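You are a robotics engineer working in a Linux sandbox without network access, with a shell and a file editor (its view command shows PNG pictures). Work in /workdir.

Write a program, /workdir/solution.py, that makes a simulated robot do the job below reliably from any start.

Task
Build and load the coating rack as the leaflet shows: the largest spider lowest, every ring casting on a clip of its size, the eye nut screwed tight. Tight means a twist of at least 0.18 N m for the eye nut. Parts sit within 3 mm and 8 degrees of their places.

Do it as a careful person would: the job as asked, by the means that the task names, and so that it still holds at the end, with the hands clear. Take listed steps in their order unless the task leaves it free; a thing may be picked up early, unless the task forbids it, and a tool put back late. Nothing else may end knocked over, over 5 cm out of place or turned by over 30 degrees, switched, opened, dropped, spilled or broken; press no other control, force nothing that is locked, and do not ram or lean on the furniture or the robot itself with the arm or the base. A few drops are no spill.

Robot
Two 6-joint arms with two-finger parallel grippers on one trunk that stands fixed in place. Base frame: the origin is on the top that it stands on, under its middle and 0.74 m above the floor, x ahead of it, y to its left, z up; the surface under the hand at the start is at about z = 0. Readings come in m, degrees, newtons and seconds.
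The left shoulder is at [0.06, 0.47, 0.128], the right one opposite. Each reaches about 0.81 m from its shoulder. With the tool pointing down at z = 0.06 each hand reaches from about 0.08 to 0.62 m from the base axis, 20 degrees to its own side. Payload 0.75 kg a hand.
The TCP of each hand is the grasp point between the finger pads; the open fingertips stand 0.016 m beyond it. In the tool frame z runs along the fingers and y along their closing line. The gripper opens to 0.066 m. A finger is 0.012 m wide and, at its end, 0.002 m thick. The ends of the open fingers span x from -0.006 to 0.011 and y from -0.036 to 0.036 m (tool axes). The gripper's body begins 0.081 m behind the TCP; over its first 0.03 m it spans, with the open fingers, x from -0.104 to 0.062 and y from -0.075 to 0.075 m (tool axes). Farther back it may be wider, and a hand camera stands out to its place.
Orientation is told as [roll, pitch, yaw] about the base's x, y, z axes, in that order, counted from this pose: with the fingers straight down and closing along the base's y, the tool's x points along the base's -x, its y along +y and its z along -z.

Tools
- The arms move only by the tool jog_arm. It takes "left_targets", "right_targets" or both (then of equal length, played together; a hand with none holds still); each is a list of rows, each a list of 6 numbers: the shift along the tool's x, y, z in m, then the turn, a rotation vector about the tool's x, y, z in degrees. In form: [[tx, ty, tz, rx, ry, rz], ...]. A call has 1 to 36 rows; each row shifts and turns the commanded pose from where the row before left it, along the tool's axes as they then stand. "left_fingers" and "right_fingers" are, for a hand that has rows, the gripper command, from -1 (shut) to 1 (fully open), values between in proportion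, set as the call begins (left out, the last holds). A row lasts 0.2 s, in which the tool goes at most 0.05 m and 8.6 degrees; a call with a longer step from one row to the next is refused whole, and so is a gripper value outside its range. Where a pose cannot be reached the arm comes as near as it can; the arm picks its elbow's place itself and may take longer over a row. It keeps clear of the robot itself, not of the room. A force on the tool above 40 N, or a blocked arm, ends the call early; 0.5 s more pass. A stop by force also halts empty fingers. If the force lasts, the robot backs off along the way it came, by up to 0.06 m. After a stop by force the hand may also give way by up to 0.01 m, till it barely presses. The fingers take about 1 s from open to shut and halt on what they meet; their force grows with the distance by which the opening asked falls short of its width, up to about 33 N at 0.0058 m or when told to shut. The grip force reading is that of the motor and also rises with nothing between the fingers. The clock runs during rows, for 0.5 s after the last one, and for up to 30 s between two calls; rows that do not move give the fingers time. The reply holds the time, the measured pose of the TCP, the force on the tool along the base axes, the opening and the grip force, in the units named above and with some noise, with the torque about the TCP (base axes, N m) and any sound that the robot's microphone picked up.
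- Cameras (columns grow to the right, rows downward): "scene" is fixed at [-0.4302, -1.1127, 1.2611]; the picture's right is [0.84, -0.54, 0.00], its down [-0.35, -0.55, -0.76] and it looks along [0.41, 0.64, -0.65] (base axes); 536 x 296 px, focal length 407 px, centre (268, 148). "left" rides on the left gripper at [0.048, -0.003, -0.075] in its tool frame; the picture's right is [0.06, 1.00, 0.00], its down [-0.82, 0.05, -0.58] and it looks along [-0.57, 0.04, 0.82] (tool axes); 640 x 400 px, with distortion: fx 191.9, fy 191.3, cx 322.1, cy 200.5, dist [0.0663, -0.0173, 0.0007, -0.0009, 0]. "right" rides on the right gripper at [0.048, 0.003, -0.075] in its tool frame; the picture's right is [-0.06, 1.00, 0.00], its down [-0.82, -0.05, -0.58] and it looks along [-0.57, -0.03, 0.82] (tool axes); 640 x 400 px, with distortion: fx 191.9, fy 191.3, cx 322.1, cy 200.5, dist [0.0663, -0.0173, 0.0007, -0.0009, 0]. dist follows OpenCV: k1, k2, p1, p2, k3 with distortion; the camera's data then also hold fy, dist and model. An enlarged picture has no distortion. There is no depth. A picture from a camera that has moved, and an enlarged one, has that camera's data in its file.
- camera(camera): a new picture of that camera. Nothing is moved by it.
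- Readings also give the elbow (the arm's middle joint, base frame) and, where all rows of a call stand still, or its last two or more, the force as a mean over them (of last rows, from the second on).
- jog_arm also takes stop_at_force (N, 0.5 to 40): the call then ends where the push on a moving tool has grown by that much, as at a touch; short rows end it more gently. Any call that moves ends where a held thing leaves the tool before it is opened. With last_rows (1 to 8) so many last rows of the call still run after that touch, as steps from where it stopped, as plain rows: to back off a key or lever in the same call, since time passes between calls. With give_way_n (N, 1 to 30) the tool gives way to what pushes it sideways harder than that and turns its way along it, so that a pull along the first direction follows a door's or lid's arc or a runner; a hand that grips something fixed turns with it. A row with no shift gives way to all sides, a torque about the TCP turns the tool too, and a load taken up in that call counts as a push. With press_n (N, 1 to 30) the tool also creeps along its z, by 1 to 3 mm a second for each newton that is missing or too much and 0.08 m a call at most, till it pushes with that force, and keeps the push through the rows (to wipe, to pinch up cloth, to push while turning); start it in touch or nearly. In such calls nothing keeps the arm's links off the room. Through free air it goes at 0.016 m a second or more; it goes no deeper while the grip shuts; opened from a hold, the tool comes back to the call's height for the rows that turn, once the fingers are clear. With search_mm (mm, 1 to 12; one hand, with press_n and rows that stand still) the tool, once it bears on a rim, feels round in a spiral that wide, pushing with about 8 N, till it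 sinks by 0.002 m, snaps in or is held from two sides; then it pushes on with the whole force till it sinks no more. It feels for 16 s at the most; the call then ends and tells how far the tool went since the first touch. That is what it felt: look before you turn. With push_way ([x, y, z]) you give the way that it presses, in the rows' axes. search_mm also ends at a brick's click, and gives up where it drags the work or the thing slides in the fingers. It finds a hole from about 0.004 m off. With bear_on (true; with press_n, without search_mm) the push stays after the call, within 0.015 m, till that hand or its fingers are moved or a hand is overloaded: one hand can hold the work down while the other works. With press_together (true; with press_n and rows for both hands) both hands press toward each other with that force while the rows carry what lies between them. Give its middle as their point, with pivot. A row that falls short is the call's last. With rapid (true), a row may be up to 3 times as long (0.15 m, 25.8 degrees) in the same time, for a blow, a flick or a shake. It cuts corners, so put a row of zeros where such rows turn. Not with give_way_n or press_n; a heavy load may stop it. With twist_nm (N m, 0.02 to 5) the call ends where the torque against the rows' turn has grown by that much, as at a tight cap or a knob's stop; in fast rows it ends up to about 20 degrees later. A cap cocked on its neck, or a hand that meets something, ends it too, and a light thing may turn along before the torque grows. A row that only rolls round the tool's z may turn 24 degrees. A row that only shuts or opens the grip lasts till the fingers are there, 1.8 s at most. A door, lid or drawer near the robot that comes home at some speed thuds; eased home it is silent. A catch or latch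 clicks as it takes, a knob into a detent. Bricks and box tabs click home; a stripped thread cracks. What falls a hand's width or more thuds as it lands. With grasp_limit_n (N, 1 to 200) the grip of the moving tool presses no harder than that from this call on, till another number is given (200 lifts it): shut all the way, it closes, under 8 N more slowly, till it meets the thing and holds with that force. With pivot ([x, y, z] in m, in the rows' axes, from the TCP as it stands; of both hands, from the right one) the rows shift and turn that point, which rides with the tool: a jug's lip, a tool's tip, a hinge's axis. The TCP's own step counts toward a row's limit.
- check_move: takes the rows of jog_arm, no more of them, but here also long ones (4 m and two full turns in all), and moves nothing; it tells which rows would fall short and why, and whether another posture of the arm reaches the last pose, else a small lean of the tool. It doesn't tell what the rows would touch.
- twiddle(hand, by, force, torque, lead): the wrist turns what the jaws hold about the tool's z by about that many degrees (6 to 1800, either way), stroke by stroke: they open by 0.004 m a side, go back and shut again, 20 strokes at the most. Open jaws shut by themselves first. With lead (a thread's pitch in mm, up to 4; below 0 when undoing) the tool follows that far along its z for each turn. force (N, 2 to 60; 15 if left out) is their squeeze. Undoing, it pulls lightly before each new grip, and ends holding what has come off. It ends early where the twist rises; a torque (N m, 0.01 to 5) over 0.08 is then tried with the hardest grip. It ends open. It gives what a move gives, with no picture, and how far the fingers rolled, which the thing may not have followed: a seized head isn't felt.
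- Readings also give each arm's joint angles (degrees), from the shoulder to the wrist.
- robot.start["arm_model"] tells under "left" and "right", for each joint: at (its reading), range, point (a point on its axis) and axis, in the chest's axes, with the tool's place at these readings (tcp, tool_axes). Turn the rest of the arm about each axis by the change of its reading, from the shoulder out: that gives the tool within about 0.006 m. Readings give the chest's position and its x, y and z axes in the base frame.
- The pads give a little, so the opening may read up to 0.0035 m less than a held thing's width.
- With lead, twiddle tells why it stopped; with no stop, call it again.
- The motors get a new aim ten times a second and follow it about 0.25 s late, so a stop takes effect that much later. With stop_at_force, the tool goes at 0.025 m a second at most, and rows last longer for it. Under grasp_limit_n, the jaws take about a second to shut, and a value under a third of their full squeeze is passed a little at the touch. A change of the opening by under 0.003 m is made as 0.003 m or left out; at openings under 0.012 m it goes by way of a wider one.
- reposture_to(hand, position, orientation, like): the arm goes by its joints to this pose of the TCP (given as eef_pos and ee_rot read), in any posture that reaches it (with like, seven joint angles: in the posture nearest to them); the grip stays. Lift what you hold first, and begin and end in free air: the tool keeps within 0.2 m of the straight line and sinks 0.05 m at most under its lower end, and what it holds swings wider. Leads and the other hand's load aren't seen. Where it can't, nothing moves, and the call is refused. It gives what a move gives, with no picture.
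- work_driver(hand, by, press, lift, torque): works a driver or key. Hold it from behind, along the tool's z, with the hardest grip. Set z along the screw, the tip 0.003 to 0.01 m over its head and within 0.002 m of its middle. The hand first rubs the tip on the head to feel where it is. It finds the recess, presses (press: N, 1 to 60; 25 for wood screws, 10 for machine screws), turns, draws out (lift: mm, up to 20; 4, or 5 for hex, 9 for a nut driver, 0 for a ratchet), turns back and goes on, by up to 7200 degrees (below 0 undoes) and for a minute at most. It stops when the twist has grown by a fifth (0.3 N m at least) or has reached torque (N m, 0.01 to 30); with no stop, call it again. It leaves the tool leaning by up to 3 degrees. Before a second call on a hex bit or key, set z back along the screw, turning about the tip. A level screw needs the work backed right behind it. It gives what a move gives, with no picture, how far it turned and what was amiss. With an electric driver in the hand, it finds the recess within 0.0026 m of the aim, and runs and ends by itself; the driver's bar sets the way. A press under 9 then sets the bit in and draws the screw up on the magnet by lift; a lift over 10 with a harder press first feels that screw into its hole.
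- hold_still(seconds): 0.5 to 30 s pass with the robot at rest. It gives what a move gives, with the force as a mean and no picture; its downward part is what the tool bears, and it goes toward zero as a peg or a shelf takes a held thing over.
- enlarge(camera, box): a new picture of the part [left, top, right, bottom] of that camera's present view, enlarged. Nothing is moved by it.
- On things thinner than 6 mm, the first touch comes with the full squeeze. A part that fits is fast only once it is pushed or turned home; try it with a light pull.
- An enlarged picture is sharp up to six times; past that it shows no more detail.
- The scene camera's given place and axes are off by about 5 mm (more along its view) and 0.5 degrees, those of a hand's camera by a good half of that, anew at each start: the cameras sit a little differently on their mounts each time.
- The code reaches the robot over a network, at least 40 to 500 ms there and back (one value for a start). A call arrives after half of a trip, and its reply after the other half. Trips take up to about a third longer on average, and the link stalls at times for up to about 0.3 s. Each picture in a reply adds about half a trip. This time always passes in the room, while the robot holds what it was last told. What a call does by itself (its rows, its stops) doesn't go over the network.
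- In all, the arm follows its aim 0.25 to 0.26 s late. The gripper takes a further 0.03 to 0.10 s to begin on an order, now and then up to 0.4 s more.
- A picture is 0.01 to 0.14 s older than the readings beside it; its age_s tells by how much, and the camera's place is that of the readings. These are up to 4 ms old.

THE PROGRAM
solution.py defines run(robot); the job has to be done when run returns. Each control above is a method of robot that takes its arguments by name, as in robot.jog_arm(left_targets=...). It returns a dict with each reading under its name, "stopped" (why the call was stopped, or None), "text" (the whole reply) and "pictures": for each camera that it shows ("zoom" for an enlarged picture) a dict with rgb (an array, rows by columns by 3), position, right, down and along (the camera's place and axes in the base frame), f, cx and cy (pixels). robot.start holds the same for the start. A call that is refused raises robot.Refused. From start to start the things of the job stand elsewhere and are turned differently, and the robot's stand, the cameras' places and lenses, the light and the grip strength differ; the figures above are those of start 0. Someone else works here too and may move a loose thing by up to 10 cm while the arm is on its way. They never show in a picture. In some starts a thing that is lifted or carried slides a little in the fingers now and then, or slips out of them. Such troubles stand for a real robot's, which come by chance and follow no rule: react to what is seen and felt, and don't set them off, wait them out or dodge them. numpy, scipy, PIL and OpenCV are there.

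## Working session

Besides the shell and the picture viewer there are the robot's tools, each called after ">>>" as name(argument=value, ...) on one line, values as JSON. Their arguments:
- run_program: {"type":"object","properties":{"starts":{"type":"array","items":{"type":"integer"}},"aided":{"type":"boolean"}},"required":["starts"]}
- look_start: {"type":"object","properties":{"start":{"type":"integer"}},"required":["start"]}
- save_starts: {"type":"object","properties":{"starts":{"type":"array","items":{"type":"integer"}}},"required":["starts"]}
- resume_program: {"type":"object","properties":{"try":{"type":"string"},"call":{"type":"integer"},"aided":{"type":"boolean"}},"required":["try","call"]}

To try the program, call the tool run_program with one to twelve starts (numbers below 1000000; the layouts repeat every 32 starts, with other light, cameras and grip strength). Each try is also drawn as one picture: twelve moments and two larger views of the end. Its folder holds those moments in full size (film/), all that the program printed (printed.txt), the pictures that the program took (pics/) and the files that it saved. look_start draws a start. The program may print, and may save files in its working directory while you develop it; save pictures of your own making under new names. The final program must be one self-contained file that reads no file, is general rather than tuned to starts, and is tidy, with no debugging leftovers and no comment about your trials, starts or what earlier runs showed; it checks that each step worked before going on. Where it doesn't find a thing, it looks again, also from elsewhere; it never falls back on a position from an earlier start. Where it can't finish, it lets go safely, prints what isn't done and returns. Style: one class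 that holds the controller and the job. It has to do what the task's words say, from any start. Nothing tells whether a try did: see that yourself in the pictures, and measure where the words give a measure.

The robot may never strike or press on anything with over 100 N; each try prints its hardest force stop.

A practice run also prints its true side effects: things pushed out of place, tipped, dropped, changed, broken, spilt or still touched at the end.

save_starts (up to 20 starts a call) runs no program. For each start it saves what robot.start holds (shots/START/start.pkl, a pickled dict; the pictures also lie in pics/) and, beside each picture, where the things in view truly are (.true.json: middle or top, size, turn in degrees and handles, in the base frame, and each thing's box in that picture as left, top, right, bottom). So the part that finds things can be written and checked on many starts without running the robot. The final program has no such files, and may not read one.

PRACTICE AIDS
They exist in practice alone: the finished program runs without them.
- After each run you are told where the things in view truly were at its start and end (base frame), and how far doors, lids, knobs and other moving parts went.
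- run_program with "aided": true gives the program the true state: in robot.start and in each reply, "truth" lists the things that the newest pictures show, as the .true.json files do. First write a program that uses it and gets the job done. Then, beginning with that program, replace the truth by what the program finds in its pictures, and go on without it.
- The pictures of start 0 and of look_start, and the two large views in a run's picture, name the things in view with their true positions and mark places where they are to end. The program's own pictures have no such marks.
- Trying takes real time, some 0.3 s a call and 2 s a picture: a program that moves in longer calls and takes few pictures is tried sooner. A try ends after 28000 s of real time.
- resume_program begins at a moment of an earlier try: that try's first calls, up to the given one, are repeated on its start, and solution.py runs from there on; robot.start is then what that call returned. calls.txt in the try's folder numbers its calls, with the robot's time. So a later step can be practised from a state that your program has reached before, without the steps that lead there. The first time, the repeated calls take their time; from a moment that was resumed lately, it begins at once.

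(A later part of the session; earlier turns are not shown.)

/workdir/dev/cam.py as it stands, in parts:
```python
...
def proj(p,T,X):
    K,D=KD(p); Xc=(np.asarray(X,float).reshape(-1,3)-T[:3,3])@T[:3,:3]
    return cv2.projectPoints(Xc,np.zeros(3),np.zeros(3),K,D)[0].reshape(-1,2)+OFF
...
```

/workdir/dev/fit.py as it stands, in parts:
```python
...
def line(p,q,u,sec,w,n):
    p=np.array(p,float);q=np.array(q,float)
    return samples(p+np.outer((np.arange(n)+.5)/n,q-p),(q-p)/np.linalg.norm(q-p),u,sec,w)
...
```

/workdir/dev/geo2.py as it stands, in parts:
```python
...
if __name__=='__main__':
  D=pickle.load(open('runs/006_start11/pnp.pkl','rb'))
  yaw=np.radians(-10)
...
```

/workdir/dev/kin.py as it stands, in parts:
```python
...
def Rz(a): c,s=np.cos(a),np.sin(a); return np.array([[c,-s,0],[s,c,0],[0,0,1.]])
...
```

View /workdir/view/a.png

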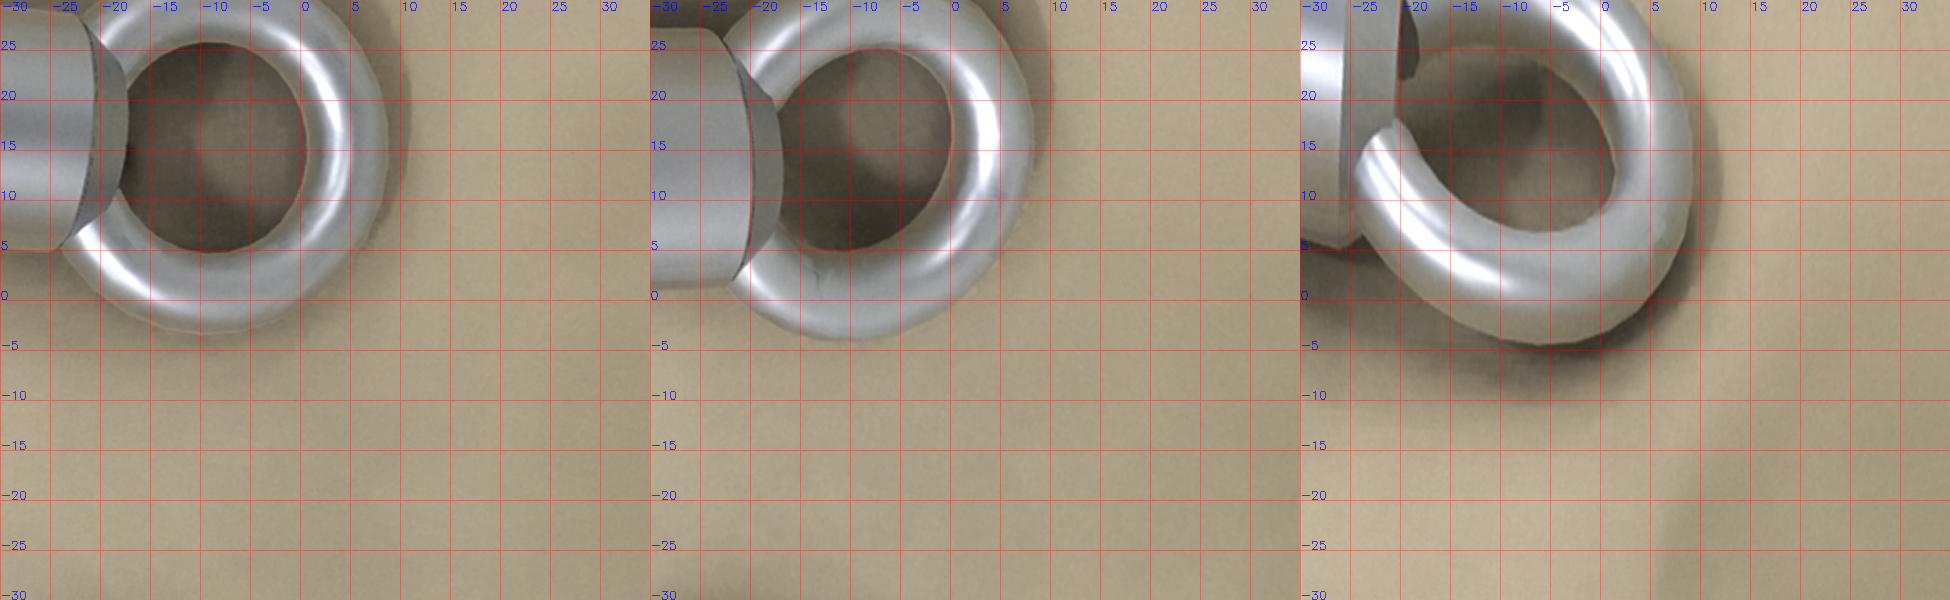

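```bash
cd /workdir; cat > dev/geo3.py <<'E'
import pickle,sys; sys.path.insert(0,'dev')
from fit import *
D=pickle.load(open('runs/006_start11/pnp.pkl','rb'))
Y=np.vstack([d[4] for d in D]); R=Rz(np.radians(-9.8)); out=[]
for c in ((0.232,0.309),(0.32,0.361),(0.387,0.349)):
    c=Y[np.linalg.norm(Y[:,:2]-c,axis=1).argmin()]
    DD=[d for d in D if np.linalg.norm(d[4]-c,axis=1).min()<1e-4 and len(d[4])>7]
    DD.sort(key=lambda d:np.hypot(*(d[1][:2,3]-c[:2]))); print([np.round(d[1][:3,3]-c,3) for d in DD[:5]])
    res=.1;u=np.arange(-32,32,res);v=np.arange(22,-22,-res);uu,vv=np.meshgrid(u,v)
    P=c+np.c_[uu.ravel(),vv.ravel(),0*uu.ravel()]@R.T/1e3
    acc=[]
    for d in DD[:5]:
        uv=proj(d[5],d[1],P).astype(np.float32).reshape(len(v),len(u),2); acc.append(cv2.remap(d[5]['rgb'],uv[...,0],uv[...,1],cv2.INTER_CUBIC))
    im=np.mean(acc,0).astype(np.uint8)[:,:,::-1].copy(); ov=im.copy()
    for k in range(-30,31,5): a=int(round((k+32)/res)); cv2.line(ov,(a,0),(a,len(v)),(0,0,255)); cv2.putText(im,str(k),(a+1,10),0,.4,(0,255,255))
    for k in range(-20,21,5): a=int(round((22-k)/res)); cv2.line(ov,(0,a),(len(u),a),(0,0,255)); cv2.putText(im,str(k),(0,a-1),0,.4,(0,255,255))
    out.append(cv2.addWeighted(im,.7,ov,.3,0))
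cv2.imwrite('view/a.png',np.hstack(out))
E
python3 dev/geo3.py
```

```text
[array([0.003, 0.027, 0.242]), array([-0.004,  0.032,  0.217]), array([ 0.047, -0.016,  0.246]), array([0.054, 0.007, 0.206]), array([0.053, 0.024, 0.214])]
[array([-0.008, -0.01 ,  0.225]), array([-0.015,  0.007,  0.222]), array([-0.017, -0.002,  0.248]), array([-0.019,  0.004,  0.224]), array([-0.02 , -0.009,  0.24 ])]
[array([ 0.003, -0.026,  0.251]), array([-0.033, -0.   ,  0.198]), array([-0.034,  0.001,  0.219]), array([-0.046, -0.02 ,  0.235]), array([-0.064, -0.016,  0.249])]
```

View /workdir/view/a.png

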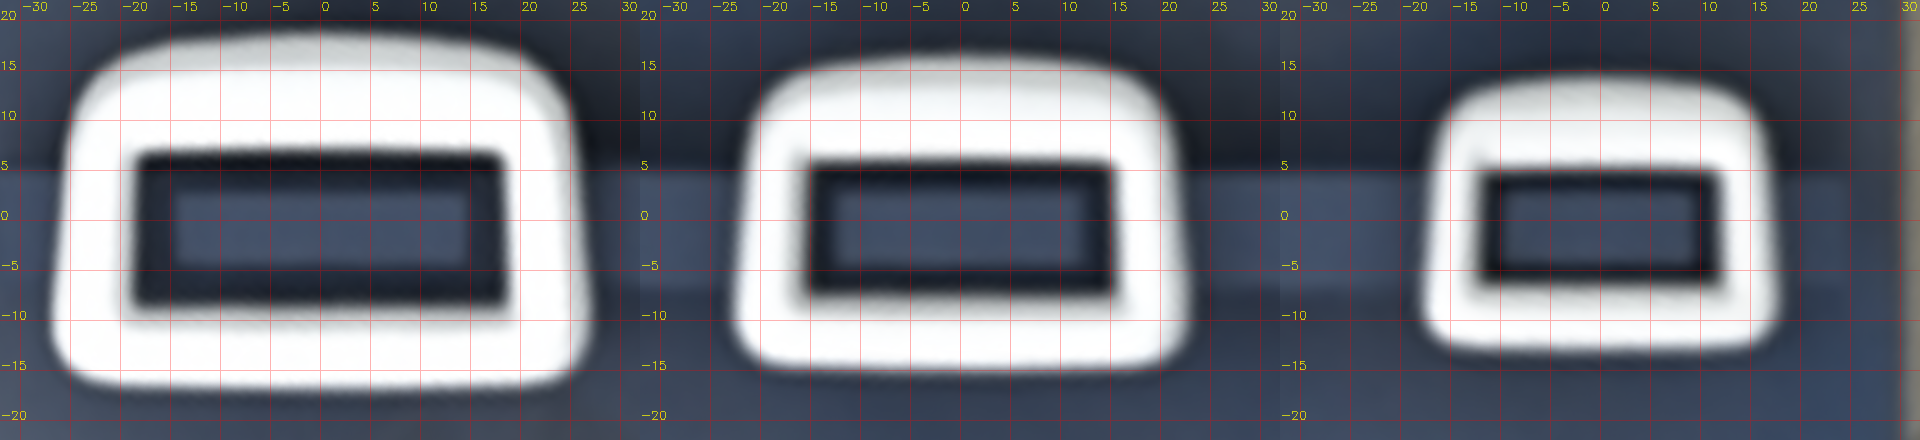

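```bash
cd /workdir; ls; ls dev runs; wc -l dev/*.py; cat dev/base.py; cat dev/kin.py; cat dev/cam.py
```

```text
dev
pics
runs
shots
solution.py
start0
view
dev:
a1.py
a2.py
a3.py
a4.py
a5.py
a6.py
a7.py
base.py
cal11r.pkl
cam.py
fing.py
fit.py
geo1.py
geo2.py
geo3.py
kin.py
look.py
mont.py
sheet.py
tags.py
truth.py
zero.py

runs:
002_start1
004_start11
005_start11
006_start1
006_start11
007_start11
008_start11
   11 dev/a1.py
   39 dev/a2.py
   36 dev/a3.py
   34 dev/a4.py
   14 dev/a5.py
   15 dev/a6.py
   11 dev/a7.py
   42 dev/base.py
   25 dev/cam.py
   16 dev/fing.py
   62 dev/fit.py
   84 dev/geo1.py
   30 dev/geo2.py
   18 dev/geo3.py
   25 dev/kin.py
   24 dev/look.py
   13 dev/mont.py
   12 dev/sheet.py
   11 dev/tags.py
   17 dev/truth.py
   17 dev/zero.py
  556 total
import numpy as np, cv2, pickle
from scipy.spatial.transform import Rotation as Rot
R0=np.diag([-1.,1.,-1.])
def Rof(rpy): return Rot.from_euler('xyz',rpy,degrees=True).as_matrix()@R0
def rot(ax,deg):
    v=np.zeros(3); v['xyz'.index(ax)]=np.radians(deg); return Rot.from_rotvec(v).as_matrix()
def tool(yaw,pitch=0,roll=0): return rot('z',yaw)@rot('y',-pitch)@rot('x',roll)@R0
class B:
    def __init__(s,robot):
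        s.r=robot; s.last=robot.start
        s.cmd={h:s.pose(h) for h in ('left','right')}
        s.log=[]
    def pose(s,h): return np.array(s.last[h+'_eef_pos']),Rof(s.last[h+'_ee_rot'])
    def go(s,h,p,Rb,step=0.03,hold=0,say=True,**kw):
        p0,Ra=s.cmd[h]; p=np.array(p,float)
        if np.shape(Rb)==(3,): Rb=Rof(Rb)
        rv=Rot.from_matrix(Ra.T@Rb).as_rotvec()
        n=int(max(1,np.ceil(np.linalg.norm(p-p0)/step),np.ceil(np.degrees(np.linalg.norm(rv))/8)))
        rows=[];Rc=Ra
        for i in range(n):
            rows.append(list(Rc.T@(p-p0)/n)+list(np.degrees(rv)/n)); Rc=Rc@Rot.from_rotvec(rv/n).as_matrix()
        rows+=[[0]*6]*hold
        s.last=s.r.jog_arm(**{h+'_targets':[[float(v) for v in r] for r in rows]},**kw)
        s.cmd[h]=(p,Rb)
        s.log.append(dict(kind='move',h=h,cmd=(p,Rb),r={k:v for k,v in s.last.items() if k!='pictures'}))
        if say: print(h,'cmd',np.round(p,4),'got',s.last[h+'_eef_pos'],s.last[h+'_ee_rot'],s.last[h+'_wrist_force'],s.last[h+'_gripper_width'],s.last['stopped'],s.last['time_s'])
        return s.last
    def grip(s,h,v,n=1,**kw):
        return s.go(h,*s.cmd[h],hold=n-1,**{h+'_fingers':v},**kw)
    def shot(s,h,box=None,tag=''):
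        r=s.r.camera(camera=h) if box is None else s.r.enlarge(camera=h,box=box)
        p=list(r['pictures'].values())[0]
        s.log.append(dict(kind='pic',h=h,tag=tag,box=box,pic=p,truth=r.get('truth'),r={k:v for k,v in s.last.items() if k!='pictures'}))
        return p
    def save(s): pickle.dump(s.log,open('log.pkl','wb'))
    def zoom(s,h,X,rad,tag=''):
        p0=s.r.start['pictures'][h]; Rt=Rof(s.r.start[h+'_ee_rot'])
        Rm=Rt.T@np.array([p0['right'],p0['down'],p0['along']]).T; tm=Rt.T@(p0['position']-s.r.start[h+'_eef_pos'])
        p,R=s.pose(h); c=Rm.T@(R.T@(np.array(X)-p)-tm)
        u,v=cv2.projectPoints(c[None],np.zeros(3),np.zeros(3),np.array([[191.9,0,322],[0,191.3,200.5],[0,0,1]]),np.array(p0['dist']))[0].ravel()
        r=max(33,192*rad/c[2]); u=np.clip(u,1.6*r,640-1.6*r); v=np.clip(v,r,400-r)
        return s.shot(h,box=[int(u-1.6*r),int(v-r),int(u+1.6*r),int(v+r)],tag=tag)
import numpy as np
from scipy.spatial.transform import Rotation as Rot
R0=np.diag([-1.,1.,-1.])
def Rof(rpy): return Rot.from_euler('xyz',rpy,degrees=True).as_matrix()@R0
def Rz(a): c,s=np.cos(a),np.sin(a); return np.array([[c,-s,0],[s,c,0],[0,0,1.]])
def Ry(a): c,s=np.cos(a),np.sin(a); return np.array([[c,0,s],[0,1.,0],[-s,0,c]])
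def Rx(a): c,s=np.cos(a),np.sin(a); return np.array([[1.,0,0],[0,c,-s],[0,s,c]])
def fk(h,q,full=False):
    sg=-1 if h=='left' else 1
    S=np.array([0.06,-sg*0.47,0.128])
    R1=Rz(sg*q[0]); R2=R1@Ry(q[1]); E=S+R2@[0.0595,0,0.3]; R3=R2@Ry(q[2]); W=E+R3@[0,0,0.3]
    R4=R3@Rz(sg*q[3]); R5=R4@Ry(q[4]); R=R5@Rz(sg*q[5]); p=W+R@[0,0,0.1998]
    if full: return p,R,[S,S,E,W,W,W],[sg*R1[:,2],R1[:,1],R2[:,1],sg*R3[:,2],R4[:,1],sg*R[:,2]]
    return p,R
def jac(h,q):
    p,R,P,A=fk(h,q,True)
    return np.array([np.r_[np.cross(a,p-o),a] for o,a in zip(P,A)]).T
def ik(h,p,R,q):
    q=np.array(q,float)
    for _ in range(30):
        a,B=fk(h,q); e=np.r_[p-a,Rot.from_matrix(R@B.T).as_rotvec()]
        J=jac(h,q); q+=np.linalg.solve(J.T@J+1e-8*np.eye(6),J.T@e)
        if np.abs(e).max()<1e-7: break
    return q
def qof(r,h): return np.radians(np.delete(r[h+'_joint angles'],2))
import numpy as np, cv2
from kin import *
from scipy.optimize import least_squares
def KD(p): return np.array([[p['f'],0,p['cx']],[0,p.get('fy',p['f']),p['cy']],[0,0,1.]]),np.array(p.get('dist',[0]*5),float)
def camT(p):
    T=np.eye(4); T[:3,:3]=Rot.from_matrix(np.array([p['right'],p['down'],p['along']]).T).as_matrix(); T[:3,3]=p['position']; return T
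OFF=-0.5
def proj(p,T,X):
    K,D=KD(p); Xc=(np.asarray(X,float).reshape(-1,3)-T[:3,3])@T[:3,:3]
    return cv2.projectPoints(Xc,np.zeros(3),np.zeros(3),K,D)[0].reshape(-1,2)+OFF
def rays(p,uv):
    K,D=KD(p); n=cv2.undistortPointsIter(np.asarray(uv,float).reshape(-1,1,2)-OFF,K,D,None,None,(3,30,1e-9)).reshape(-1,2)
    return np.c_[n,np.ones(len(n))]
def onplane(p,T,uv,z):
    d=rays(p,uv)@T[:3,:3].T; return T[:3,3]+d*((z-T[2,3])/d[:,2])[:,None]
def rect(p,T,c,z,half,res):
    n=int(2*half/res); g=(np.arange(n)-(n-1)/2)*res
    X,Y=np.meshgrid(g,-g); P=np.c_[X.ravel()+c[0],Y.ravel()+c[1],np.full(n*n,z)]
    uv=proj(p,T,P).astype(np.float32).reshape(n,n,2)
    return cv2.remap(p['rgb'],uv[...,0],uv[...,1],cv2.INTER_CUBIC)
def mk(x):
    T=np.eye(4); T[:3,:3]=Rot.from_rotvec(x[3:]).as_matrix(); T[:3,3]=x[:3]; return T
def un(T): return np.r_[T[:3,3],Rot.from_matrix(T[:3,:3]).as_rotvec()]
def toolT(r,h):
    T=np.eye(4); T[:3,:3]=Rof(r[h+'_ee_rot']); T[:3,3]=r[h+'_eef_pos']; return T
```

```bash
cd /workdir; cat dev/fit.py; cat dev/geo1.py; cat dev/tags.py
```

```text
from cam import *
from scipy.ndimage import gaussian_filter1d
GREEN=(-.7,1,-.3); BRASS=(.5,.5,-1); LIGHT=(.33,.33,.34); DARK=(-.33,-.33,-.34); WHITE=(0,0,1); STEEL=(-1.5,0,1.5)
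X_,Y_,Z_=np.eye(3)
def samples(C,t,u,sec,w):
    n=len(C); return np.c_[C,np.broadcast_to(t,(n,3)),np.broadcast_to(u,(n,3)),np.tile(sec,(n,1)),np.tile(w,(n,1))]
def line(p,q,u,sec,w,n):
    p=np.array(p,float);q=np.array(q,float)
    return samples(p+np.outer((np.arange(n)+.5)/n,q-p),(q-p)/np.linalg.norm(q-p),u,sec,w)
def bar(p,q,u,sec,w,n): return np.vstack([line(p,q,s*np.array(u),sec,w,n) for s in (1,-1)])
def circle(r,z,side,sec,w,n,a0=0,a1=360):
    a=np.radians(a0+(np.arange(n)+.5)/n*(a1-a0)); d=np.c_[np.cos(a),np.sin(a),0*a]
    return samples(d*r+[0,0,z],np.c_[-d[:,1],d[:,0],0*a],d*side,sec,w)
def placed(S,R,p=(0,0,0)):
    S=S.copy(); S[:,:9]=(S[:,:9].reshape(-1,3)@R.T).reshape(-1,9); S[:,:3]+=p; return S
def four(S): return np.vstack([placed(S,Rz(k*np.pi/2)) for k in range(4)])
def outline(S,eye):
    C,t,u=S[:,:3],S[:,3:6],S[:,6:9]; a,b,r=S[:,9:12].T; w=np.cross(t,u)
    P=C
    for _ in range(2):
        n=np.cross(t,P-eye); n/=np.linalg.norm(n,axis=1)[:,None]
        nu=(n*u).sum(1); n*=np.where(nu<0,-1,1)[:,None]
        P=C+u*(a-r)[:,None]+w*((b-r)*np.sign((n*w).sum(1)))[:,None]+n*r[:,None]
    return P,n
def pj(p,Xc):
    K,D=KD(p); x,y=Xc[:,0]/Xc[:,2],Xc[:,1]/Xc[:,2]; r2=x*x+y*y; g=1+D[0]*r2+D[1]*r2*r2
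    return np.c_[(x*g+2*D[2]*x*y+D[3]*(r2+2*x*x))*K[0,0]+K[0,2]+OFF,(y*g+D[2]*(r2+2*y*y)+2*D[3]*x*y)*K[1,1]+K[1,2]+OFF]
def hidden(P,eye,caps):
    h=np.zeros(len(P),bool)
    for a,b,r in caps:
        a=np.array(a,float);b=np.array(b,float)
        Q=a+np.outer(np.linspace(0,1,max(2,int(np.linalg.norm(b-a)/r*2)+1)),b-a)-eye
        d=P-eye; L=np.linalg.norm(d,axis=1); d=d/L[:,None]; s=d@Q.T
        h|=(((Q*Q).sum(1)-s*s<r*r)&(s<L[:,None])).any(1)
    return h
def search(p,A,S,reach,vis=None,thr=3.0):
    """A: object->camera"""
    eye=-A[:3,:3].T@A[:3,3]; P,n=outline(S,eye); Pc=P@A[:3,:3].T+A[:3,3]
    uv=pj(p,Pc); tv=pj(p,Pc+1e-4*S[:,3:6]@A[:3,:3].T)-uv; nv=pj(p,Pc+1e-4*n@A[:3,:3].T)-uv
    m=np.c_[-tv[:,1],tv[:,0]]; m/=np.linalg.norm(m,axis=1)[:,None]; m*=np.sign((m*nv).sum(1))[:,None]
    s=np.arange(-reach-3,reach+3.01,.5); G=(uv[:,None]+m[:,None]*s[None,:,None]).astype(np.float32)
    img=p['rgb'].astype(np.float32); prof=cv2.remap(img,G[...,0],G[...,1],cv2.INTER_LINEAR,borderMode=cv2.BORDER_REPLICATE)
    g=-2*gaussian_filter1d(np.einsum('nmc,nc->nm',prof,S[:,12:15]),1.6,axis=1,order=1)
    k=(g*np.exp(-.5*(s/reach)**2))[:,5:-5].argmax(1)+5; i=np.arange(len(k))
    for _ in range(2): k=np.clip(k+np.argmax([g[i,k-1],g[i,k],g[i,k+1]],0)-1,2,len(s)-3)
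    den=g[i,k-1]-2*g[i,k]+g[i,k+1]; off=s[k]+.25*(g[i,k-1]-g[i,k+1])/np.minimum(den,-1e-6)
    H,W=img.shape[:2]
    ok=(g[i,k]>thr)&(np.abs(off)<reach)&(uv>4).all(1)&(uv<[W-5,H-5]).all(1)&(Pc[:,2]>0.02)
    if vis is not None: ok&=vis(P,eye,uv)
    return ok,uv+m*off[:,None],uv,g[i,k]
def resid(A,S,ray,f):
    eye=-A[:3,:3].T@A[:3,3]; P,n=outline(S,eye); d=ray@A[:3,:3]
    return (n*d).sum(1)/np.linalg.norm(d,axis=1)*f
def draw(p,found,uv,ok,sc=2):
    im=cv2.resize(p['rgb'][:,:,::-1],None,fx=sc,fy=sc,interpolation=cv2.INTER_CUBIC)
    for a,b,o in zip(found,uv,ok):
        if not np.isfinite(b).all() or np.abs(b).max()>5000: continue
        cv2.circle(im,tuple(np.round((b+.5)*sc-.5).astype(int).tolist()),1,(0,0,255) if o else (255,0,255),-1)
        if o: cv2.circle(im,tuple(np.round((a+.5)*sc-.5).astype(int).tolist()),1,(255,255,0),-1)
    return im
def Tof(p,R):
    T=np.eye(4);T[:3,:3]=R;T[:3,3]=p;return T
import pickle,sys; sys.path.insert(0,'dev')
from fit import *
import cam, fit
np.set_printoptions(precision=3,suppress=True,linewidth=170)
L=pickle.load(open('runs/007_start11/log.pkl','rb'))
h='right'
G=dict(tipm=87,tips=70,aw=4.56,at=2.6,hr=12.4,hh=20,hole=5.4,cm=62.1,lm=11,cs=50.2,ls=6.7,cw=3.0,cz=14.7,
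 dr=66,dh=10.4,fr=13.9,fz=16.7,pw=5,pz=120,tz=128,sr=3.8,topz=145,topr=3.2,spr=11,spi=7.4,cr=13,ci=6,
 bar=11,bh=15,tR=12.8,tr=3.2,tc=33)
def model(kind,g):
    g={k:v/1e3 for k,v in g.items()}
    if kind in 'ms':
        tip,c,l=g['tip'+kind],g['c'+kind],g['l'+kind]; sec=(g['aw'],g['at']/2,0.0004); z=g['at']/2
        arm=np.vstack([bar([.015,0,z],[c-l-.009,0,z],Y_,sec,GREEN,10),bar([tip-.005,0,z],[tip-.001,0,z],Y_,sec,GREEN,2),line([tip-.001,-.004,z],[tip-.001,.004,z],X_,(.001,z,.0004),GREEN,4)])
        clip=np.vstack([bar([c-l+.001,0,g['cz']],[c+l-.001,0,g['cz']],Y_,(g['cw'],.0002,0),WHITE,4),bar([c,-.0025,g['cz']],[c,.0025,g['cz']],X_,(l,0,0),WHITE,3)])
        hub=circle(g['hr']-.001,g['hh']/2,1,(.001,g['hh']/2,.0005),GREEN,8,33,57)
        hole=placed(line([g['hole'],-.004,g['hh']-.0005],[g['hole'],.004,g['hh']-.0005],-X_,(0,0,0),LIGHT,5),Rz(np.pi/4*(kind=='m')))
        return four(np.vstack([arm,clip,hub,hole]))
    if kind=='st':
        disc=circle(g['dr']-.002,g['dh']/2,1,(.002,g['dh']/2,.001),DARK,60)
        fl=circle(g['fr'],g['fz'],1,(0,0,0),LIGHT,30)
        post=bar([0,0,.06],[0,0,.115],X_,(g['pw'],g['pw'],0),DARK,16)
        foot=four(line([g['pw'],-.004,g['fz']],[g['pw'],.004,g['fz']],X_,(0,0,0),DARK,4))
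        tap=four(bar([g['pw'],g['pw'],g['pz']],[.003,.003,g['tz']],(X_-Y_)/2**.5,(0,0,0),DARK,4))
        return np.vstack([disc,fl,post,foot])
    if kind=='sp': return np.vstack([circle(g['spr'],.0156,1,(0,0,0),WHITE,30),circle(g['spi'],.0153,-1,(0,0,0),WHITE,24)])
    if kind=='co': return np.vstack([circle(g['cr']-.001,.005,1,(.001,.005,.0005),BRASS,30),circle(g['ci'],.0095,-1,(0,0,0),BRASS,20)])
obj={'m':[.269,-.392,0,0,0,-.77],'s':[.443,-.2,0,0,0,-.775],'st':[.305,0.014,0,0,0,0.01],'sp':[.3935,-.378,0,0,0,0]}
use={'ms':'m','mshub':'m','ms_full':'m','ss':'s','sshub':'s','ss_full':'s','stbot':'st','sttop':'st','st_full':'st','spacer':'sp'}
V=[e for e in L if e['kind']=='pic' and e['tag'] in use]
M=np.linalg.inv(toolT(V[0]['r'],h))@camT(V[0]['pic'])
M[:3,3]=[0.0475,0.0029,-0.075]
poses={}
for e in V:
    T=toolT(e['r'],h); e['q']=ik(h,T[:3,3],T[:3,:3],qof(e['r'],h)); e['k']=poses.setdefault(e['r']['time_s'],len(poses))
names=list(obj); gk=list(G); NP=len(poses)
x=np.r_[np.zeros(12),np.ravel([np.array(obj[n])[[0,1,5]] for n in names]),[G[k] for k in gk],np.zeros(6*NP)]
x0=x.copy(); x[:12]=np.r_[np.radians([0,-.2,.2,2.04,-.44,-.8]),.0011,.0008,-.0044,np.radians([.09,.6,-.06])]; o1=12+3*len(names); o2=o1+len(gk)
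def A_of(e,x):
    i=names.index(use[e['tag']]); o=x[12+3*i:15+3*i]
    T=Tof(*fk(h,e['q']+x[:6]))@mk(x[o2+6*e['k']:o2+6*e['k']+6])@M@mk(x[6:12])
    return np.linalg.inv(T)@Tof([o[0],o[1],0],Rz(o[2]))
def vis_of(e):
    p=e['pic']; kind=use[e['tag']]
    dark=cv2.dilate(cv2.morphologyEx((p['rgb'].max(2)<85).astype(np.uint8),cv2.MORPH_OPEN,np.ones((25,25))),np.ones((9,9)))
    def vis(P,eye,uv):
        u=np.clip(uv.astype(int),0,[639,p['rgb'].shape[0]-1])
        if kind=='st':
            r=np.hypot(P[:,0],P[:,1]); v=~hidden(P,eye,[([0,0,.02],[0,0,.15],.009)])|(r<.008)&(P[:,2]>.05)
            d=P-eye; hit=eye+d*((0.008-eye[2])/d[:,2])[:,None]
            v&=~((P[:,2]>.05)&(np.hypot(hit[:,0],hit[:,1])<.07)&(d[:,2]<0))
            v&=~((r<.008)&(P[:,2]<.05)&((P[:,:2]*(eye-P)[:,:2]).sum(1)<0.0001))|(r<.008)&(P[:,2]<.05)&(P[:,:2]@eye[:2]>0.5*r*np.hypot(*eye[:2]))
            v|=(r<.008)&(P[:,2]<.05)&(P[:,:2]@eye[:2]>0.6*r*np.hypot(*eye[:2]))
            return v
        v=dark[u[:,1],u[:,0]]==0
        if kind in 'ms': v&=~(hidden(P,eye,[([0,0,.006],[0,0,.012],.013)])&(np.hypot(P[:,0],P[:,1])>.0135))
        return v
    return vis
for e in V: e['vis']=vis_of(e)
from scipy.sparse import lil_matrix
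for it,mm in enumerate((3,3,2,2,1.5,1,0.7,0.5)):
    g=dict(zip(gk,x[o1:o2])); S={n:model(n,g) for n in names}
    act=[e for e in V if it>1 or e['tag'] in ('ms','ss','ms_full','ss_full','stbot','st_full')]
    for e in act:
        A=A_of(e,x); p=e['pic']; reach=max(2.5,mm/1e3*p['f']/np.linalg.norm(A[:3,3]))
        e['ok'],e['found'],e['uv'],_=search(p,A,S[use[e['tag']]],reach,e['vis']); e['ray']=rays(p,e['found'][e['ok']]) if e['ok'].any() else np.zeros((0,3))
    free=np.r_[np.arange(1,o1),np.arange(o1,o2) if it>1 else [],np.arange(o2,len(x)) if it>=0 else []].astype(int)
    sig=np.r_[np.full(6,.03),[.005]*3,[.02]*3,[.05,.05,.5]*len(names),np.full(len(gk),3.),([.0005]*3+[.004]*3)*NP]
    for k in ('tipm','tips','hh'): sig[o1+gk.index(k)]=0.02 if k=='hh' else 0.2
    def res(y):
        z=x.copy(); z[free]=y; g=dict(zip(gk,z[o1:o2])); S={n:model(n,g) for n in names}
        r=np.concatenate([resid(A_of(e,z),S[use[e['tag']]][e['ok']],e['ray'],np.sqrt(e['pic']['f']*400)) for e in act]); c=max(.5,mm*1.0)
        return np.r_[np.sign(r)*np.sqrt(c*c*np.log1p((r/c)**2))/1.0,(z-x0)/sig]
    s=least_squares(res,x[free],x_scale=sig[free],max_nfev=6); x[free]=s.x
    print(it,len(s.fun),np.median(np.abs(s.fun)),np.degrees(x[:6]),x[6:9]*1e3,np.degrees(x[9:12]),flush=True)
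print({k:round(v,2) for k,v in zip(gk,x[o1:o2].tolist()) if v!=G[k]}); print(x[12:o1].reshape(-1,3)); print(x[o2:].reshape(-1,6).std(0)*[1e3,1e3,1e3,57,57,57])
pickle.dump((x[:12],M,{t:x[o2+6*k:o2+6*k+6] for t,k in poses.items()},x[12:o1]),open('dev/cal11r.pkl','wb'))
sel=[e for e in V if e['tag'] in ('ss','mshub','stbot','sttop','spacer')]
ims=[cv2.resize(draw(e['pic'],e['found'],e['uv'],e['ok'],1),(640,400)) for e in sel[1::2]][:9]
cv2.imwrite('view/a.png',np.vstack([np.hstack(ims[i:i+3]) for i in (0,3,6)]))

for t,k in poses.items():
    es=[e for e in V if e['k']==k]
    print(t,es[0]['tag'],np.degrees(es[0]['q']).round(0),x[o2+6*k:o2+6*k+6]*[1e3,1e3,1e3,57,57,57],[ '%d %.2f'%(e['ok'].sum(),np.median(np.abs(resid(A_of(e,x),S[use[e['tag']]][e['ok']],e['ray'],e['pic']['f'])))) for e in es if e['ok'].any()])
import pickle,sys,cv2,numpy as np
# tags.py run out cols scale tag[,tag] [slice]
L=pickle.load(open(sys.argv[1]+'/log.pkl','rb')); cols=int(sys.argv[3]); sc=float(sys.argv[4]); tags=sys.argv[5].split(',')
P=[(i,e) for i,e in enumerate(L) if e['kind']=='pic' and (e['tag'] in tags or tags==['all'])]
if len(sys.argv)>6: P=eval('P[%s]'%sys.argv[6])
ims=[]
for i,e in P:
    im=e['pic']['rgb'][:,:,::-1]; im=cv2.copyMakeBorder(im,0,max(0,400-im.shape[0]),0,max(0,640-im.shape[1]),0)[:400,:640]
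    im=cv2.resize(im,None,fx=sc,fy=sc,interpolation=cv2.INTER_AREA); cv2.putText(im,f"{i} {e['tag']}",(4,14),0,0.5,(0,0,255),1); ims.append(im)
while len(ims)%cols: ims.append(ims[0]*0)
cv2.imwrite(sys.argv[2],np.vstack([np.hstack(ims[i:i+cols]) for i in range(0,len(ims),cols)]))
```

View /workdir/start0/pics/000_scene.png

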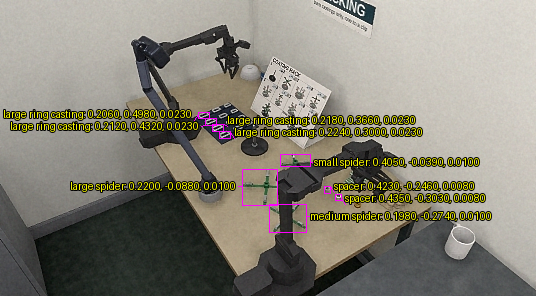

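```bash
cd /workdir; cat solution.py | tail -50; ls shots/11 shots/11/pics; python3 -c "
import json
d=json.load(open('shots/11/pics/000_scene.true.json'))
print(json.dumps(d)[:3000])
"; python3 - <<'E'
import pickle
L=pickle.load(open('/workdir/runs/007_start11/log.pkl','rb'))
print([(i,e['tag']) for i,e in enumerate(L) if e['kind']=='pic'])
L=pickle.load(open('/workdir/runs/006_start11/log.pkl','rb'))
print([(i,e['tag']) for i,e in enumerate(L) if e['kind']=='pic'])
L=pickle.load(open('/workdir/runs/008_start11/log.pkl','rb'))
print([(i,e['tag']) for i,e in enumerate(L) if e['kind']=='pic'])
E
```

```text
        s.log.append(dict(kind='pic',h=h,tag=tag,box=box,pic=p,truth=r.get('truth'),r={k:v for k,v in s.last.items() if k!='pictures'}))
        return p
    def save(s): pickle.dump(s.log,open('log.pkl','wb'))
    def zoom(s,h,X,rad,tag=''):
        p0=s.r.start['pictures'][h]; Rt=Rof(s.r.start[h+'_ee_rot'])
        Rm=Rt.T@np.array([p0['right'],p0['down'],p0['along']]).T; tm=Rt.T@(p0['position']-s.r.start[h+'_eef_pos'])
        p,R=s.pose(h); c=Rm.T@(R.T@(np.array(X)-p)-tm)
        u,v=cv2.projectPoints(c[None],np.zeros(3),np.zeros(3),np.array([[191.9,0,322],[0,191.3,200.5],[0,0,1]]),np.array(p0['dist']))[0].ravel()
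        r=max(33,192*rad/c[2]); u=np.clip(u,1.6*r,640-1.6*r); v=np.clip(v,r,400-r)
        return s.shot(h,box=[int(u-1.6*r),int(v-r),int(u+1.6*r),int(v+r)],tag=tag)
R0=np.diag([-1.,1.,-1.])
def Rof(rpy): return Rot.from_euler('xyz',rpy,degrees=True).as_matrix()@R0
def Rz(a): c,s=np.cos(a),np.sin(a); return np.array([[c,-s,0],[s,c,0],[0,0,1.]])
def Ry(a): c,s=np.cos(a),np.sin(a); return np.array([[c,0,s],[0,1.,0],[-s,0,c]])
def Rx(a): c,s=np.cos(a),np.sin(a); return np.array([[1.,0,0],[0,c,-s],[0,s,c]])
def fk(h,q,full=False):
    sg=-1 if h=='left' else 1
    S=np.array([0.06,-sg*0.47,0.128])
    R1=Rz(sg*q[0]); R2=R1@Ry(q[1]); E=S+R2@[0.0595,0,0.3]; R3=R2@Ry(q[2]); W=E+R3@[0,0,0.3]
    R4=R3@Rz(sg*q[3]); R5=R4@Ry(q[4]); R=R5@Rz(sg*q[5]); p=W+R@[0,0,0.1998]
    if full: return p,R,[S,S,E,W,W,W],[sg*R1[:,2],R1[:,1],R2[:,1],sg*R3[:,2],R4[:,1],sg*R[:,2]]
    return p,R
def jac(h,q):
    p,R,P,A=fk(h,q,True)
    return np.array([np.r_[np.cross(a,p-o),a] for o,a in zip(P,A)]).T
def ik(h,p,R,q):
    q=np.array(q,float)
    for _ in range(30):
        a,B=fk(h,q); e=np.r_[p-a,Rot.from_matrix(R@B.T).as_rotvec()]
        J=jac(h,q); q+=np.linalg.solve(J.T@J+1e-8*np.eye(6),J.T@e)
        if np.abs(e).max()<1e-7: break
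    return q
def qof(r,h): return np.radians(np.delete(r[h+'_joint angles'],2))
def run(robot):
    b=B(robot)
    h='left'
    T=robot.start['truth']
    c=np.mean([t['centre'] for t in T if t['name']=='medium ring casting'],0)
    b.go(h,c+[0.0,0,0.13],tool(-20,-10),hold=2,say=False)
    q0=ik(h,*b.cmd[h],qof(b.last,h))
    def gq(q,tag,hold=0,pic=False):
        b.go(h,*fk(h,q),hold=hold,say=False); b.log[-1].update(tag=tag,qc=q.copy())
        if pic: b.shot(h,tag='tray')
    for i in range(6): gq(q0,'still',pic=True)
    for i in range(3):
        b.last=robot.hold_still(seconds=1.0); b.log.append(dict(kind='move',h=h,tag='hold',qc=q0,cmd=b.cmd[h],r={k:v for k,v in b.last.items() if k!='pictures'})); b.shot(h,tag='tray')
    sg=np.array([1,1,-1,1,1,1.])
    for a in list(np.arange(0,1.6,0.15))+list(np.arange(1.5,-1.0,-0.15)): gq(q0+sg*np.radians(a),'ramp',pic=True)
    for a in (1,1,1,-1,-1,-1,0,0,0): gq(q0+sg*np.radians(a),'step',pic=True)
    b.save()
shots/11:
pics
start.pkl

shots/11/pics:
000_left.json
000_left.png
000_left.true.json
000_right.json
000_right.png
000_right.true.json
000_scene.json
000_scene.png
000_scene.true.json
{"time_s": 0.0, "things": [{"name": "spacer", "centre": [0.427, -0.327, 0.008], "size": [0.022, 0.022, 0.016], "yaw": -91.0, "tilt": 0, "foot_top_z": [0.0, 0.016], "box": [345, 128, 353, 136]}, {"name": "large spider", "centre": [0.285, -0.225, 0.01], "size": [0.209, 0.209, 0.02], "yaw": -45.0, "tilt": 0, "foot_top_z": [0.0, 0.02], "box": [289, 150, 339, 201]}, {"name": "large ring casting", "centre": [0.255, 0.439, 0.023], "size": [0.054, 0.035, 0.005], "yaw": -10.0, "tilt": 0, "foot_top_z": [0.02, 0.025], "box": [93, 161, 108, 178]}, {"name": "large ring casting", "centre": [0.243, 0.374, 0.023], "size": [0.054, 0.035, 0.005], "yaw":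 -10.0, "tilt": 0, "foot_top_z": [0.02, 0.025], "box": [113, 165, 128, 183]}, {"name": "large ring casting", "centre": [0.232, 0.309, 0.023], "size": [0.054, 0.035, 0.005], "yaw": -10.0, "tilt": 0, "foot_top_z": [0.02, 0.025], "box": [133, 170, 148, 188]}, {"name": "large ring casting", "centre": [0.221, 0.244, 0.023], "size": [0.054, 0.035, 0.005], "yaw": -10.0, "tilt": 0, "foot_top_z": [0.02, 0.025], "box": [154, 175, 168, 193]}, {"name": "spacer", "centre": [0.395, -0.383, 0.008], "size": [0.022, 0.022, 0.016], "yaw": -90.0, "tilt": 0, "foot_top_z": [0.0, 0.016], "box": [362, 139, 371, 147]}, {"name": "medium spider", "centre": [0.27, -0.395, 0.01], "size": [0.174, 0.174, 0.02], "yaw": -45.0, "tilt": 0, "foot_top_z": [0.0, 0.02], "box": [349, 163, 391, 202]}, {"name": "medium ring casting", "centre": [0.332, 0.426, 0.023], "size": [0.045, 0.031, 0.005], "yaw": -10.0, "tilt": 0, "foot_top_z": [0.02, 0.025]}, {"name": "medium ring casting", "centre": [0.32, 0.361, 0.023], "size": [0.045, 0.031, 0.005], "yaw": -10.0, "tilt": 0, "foot_top_z": [0.02, 0.025], "box": [122, 143, 135, 158]}, {"name": "medium ring casting", "centre": [0.309, 0.296, 0.023], "size": [0.045, 0.031, 0.005], "yaw": -10.0, "tilt": 0, "foot_top_z": [0.02, 0.025], "box": [142, 148, 155, 163]}, {"name": "medium ring casting", "centre": [0.298, 0.231, 0.023], "size": [0.045, 0.031, 0.005], "yaw": -10.0, "tilt": 0, "foot_top_z": [0.02, 0.025], "box": [163, 153, 175, 167]}, {"name": "spacer", "centre": [0.422, -0.55, 0.008], "size": [0.022, 0.022, 0.016], "yaw": 75.0, "tilt": 0, "foot_top_z": [0.0, 0.016], "box": [415, 134, 424, 142]}, {"name": "small spider", "centre": [0.445, -0.205, 0.01], "size": [0.14, 0.14, 0.02], "yaw": -45.0, "tilt": 0, "foot_top_z": [0.0, 0.02]}, {"name": "small ring casting", "centre":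 [0.399, 0.414, 0.023], "size": [0.035, 0.027, 0.005], "yaw": -10.0, "tilt": 0, "foot_top_z": [0.02, 0.025]}, {"name": "small ring casting", "centre": [0.387, 0.349, 0.023], "size": [0.035, 0.027, 0.005], "yaw": -10.0, "tilt": 0, "foot_top_z": [0.02, 0.025]}]}
[(3, 'ms_full'), (4, 'ms'), (5, 'mshub'), (7, 'ms_full'), (8, 'ms'), (9, 'mshub'), (11, 'ms_full'), (12, 'ms'), (13, 'mshub'), (15, 'ms_full'), (16, 'ms'), (17, 'mshub'), (19, 'ss_full'), (20, 'ss'), (21, 'sshub'), (23, 'ss_full'), (24, 'ss'), (25, 'sshub'), (27, 'ss_full'), (28, 'ss'), (29, 'sshub'), (31, 'ss_full'), (32, 'ss'), (33, 'sshub'), (35, 'nut_full'), (36, 'nut'), (37, 'collar'), (38, 'spacer'), (40, 'nut_full'), (41, 'nut'), (42, 'collar'), (43, 'spacer'), (45, 'nut_full'), (46, 'nut'), (47, 'collar'), (48, 'spacer'), (50, 'nut_full'), (51, 'nut'), (52, 'collar'), (53, 'spacer'), (56, 'st_full'), (57, 'sttop'), (58, 'stbot'), (60, 'st_full'), (61, 'sttop'), (62, 'stbot'), (64, 'st_full'), (65, 'sttop'), (66, 'stbot'), (68, 'st_full'), (69, 'sttop'), (70, 'stbot'), (72, 'st_full'), (73, 'sttop'), (74, 'stbot')]
[(3, 'tray'), (5, 'tray'), (7, 'tray'), (9, 'tray'), (11, 'tray'), (13, 'tray'), (15, 'tray'), (17, 'tray'), (19, 'tray'), (21, 'tray'), (23, 'tray'), (25, 'tray'), (27, 'tray'), (29, 'tray'), (31, 'tray'), (33, 'tray'), (35, 'tray'), (37, 'tray'), (39, 'tray'), (41, 'tray'), (43, 'tray'), (45, 'tray'), (47, 'tray'), (49, 'tray'), (51, 'tray'), (53, 'tray'), (55, 'tray'), (57, 'tray'), (59, 'tray'), (61, 'tray'), (63, 'tray'), (65, 'tray'), (67, 'tray'), (69, 'tray'), (71, 'tray'), (73, 'tray'), (77, 'fing'), (78, 'fing'), (80, 'fing'), (81, 'fing'), (83, 'fing'), (84, 'fing'), (86, 'fing'), (87, 'fing'), (89, 'fing'), (90, 'fing'), (92, 'fing'), (93, 'fing'), (96, 'fing'), (97, 'fing'), (99, 'fing'),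 (100, 'fing'), (102, 'fing'), (103, 'fing'), (105, 'fing'), (106, 'fing'), (108, 'fing'), (109, 'fing'), (111, 'fing'), (112, 'fing')]
[(2, 'tray'), (4, 'tray'), (6, 'tray'), (8, 'tray'), (10, 'tray'), (12, 'tray'), (14, 'tray'), (16, 'tray'), (18, 'tray'), (20, 'tray'), (22, 'tray'), (24, 'tray'), (26, 'tray'), (28, 'tray'), (30, 'tray'), (32, 'tray'), (34, 'tray'), (36, 'tray'), (38, 'tray'), (40, 'tray'), (42, 'tray'), (44, 'tray'), (46, 'tray'), (48, 'tray'), (50, 'tray'), (52, 'tray'), (54, 'tray'), (56, 'tray'), (58, 'tray'), (60, 'tray'), (62, 'tray'), (64, 'tray'), (66, 'tray'), (68, 'tray'), (70, 'tray'), (72, 'tray'), (74, 'tray'), (76, 'tray'), (78, 'tray'), (80, 'tray'), (82, 'tray'), (84, 'tray'), (86, 'tray'), (88, 'tray'), (90, 'tray'), (92, 'tray')]
```

```bash
cd /workdir; python3 dev/tags.py runs/007_start11 view/a.png 3 0.8 ms,mshub,ss,nut,sttop 0:18:2; python3 dev/tags.py runs/006_start11 view/b.png 2 1 tray,fing 28:38:3; ls view
```

```text
a.png
b.png
c.png
left.png
m0.png
m1.png
m2.png
right.png
```

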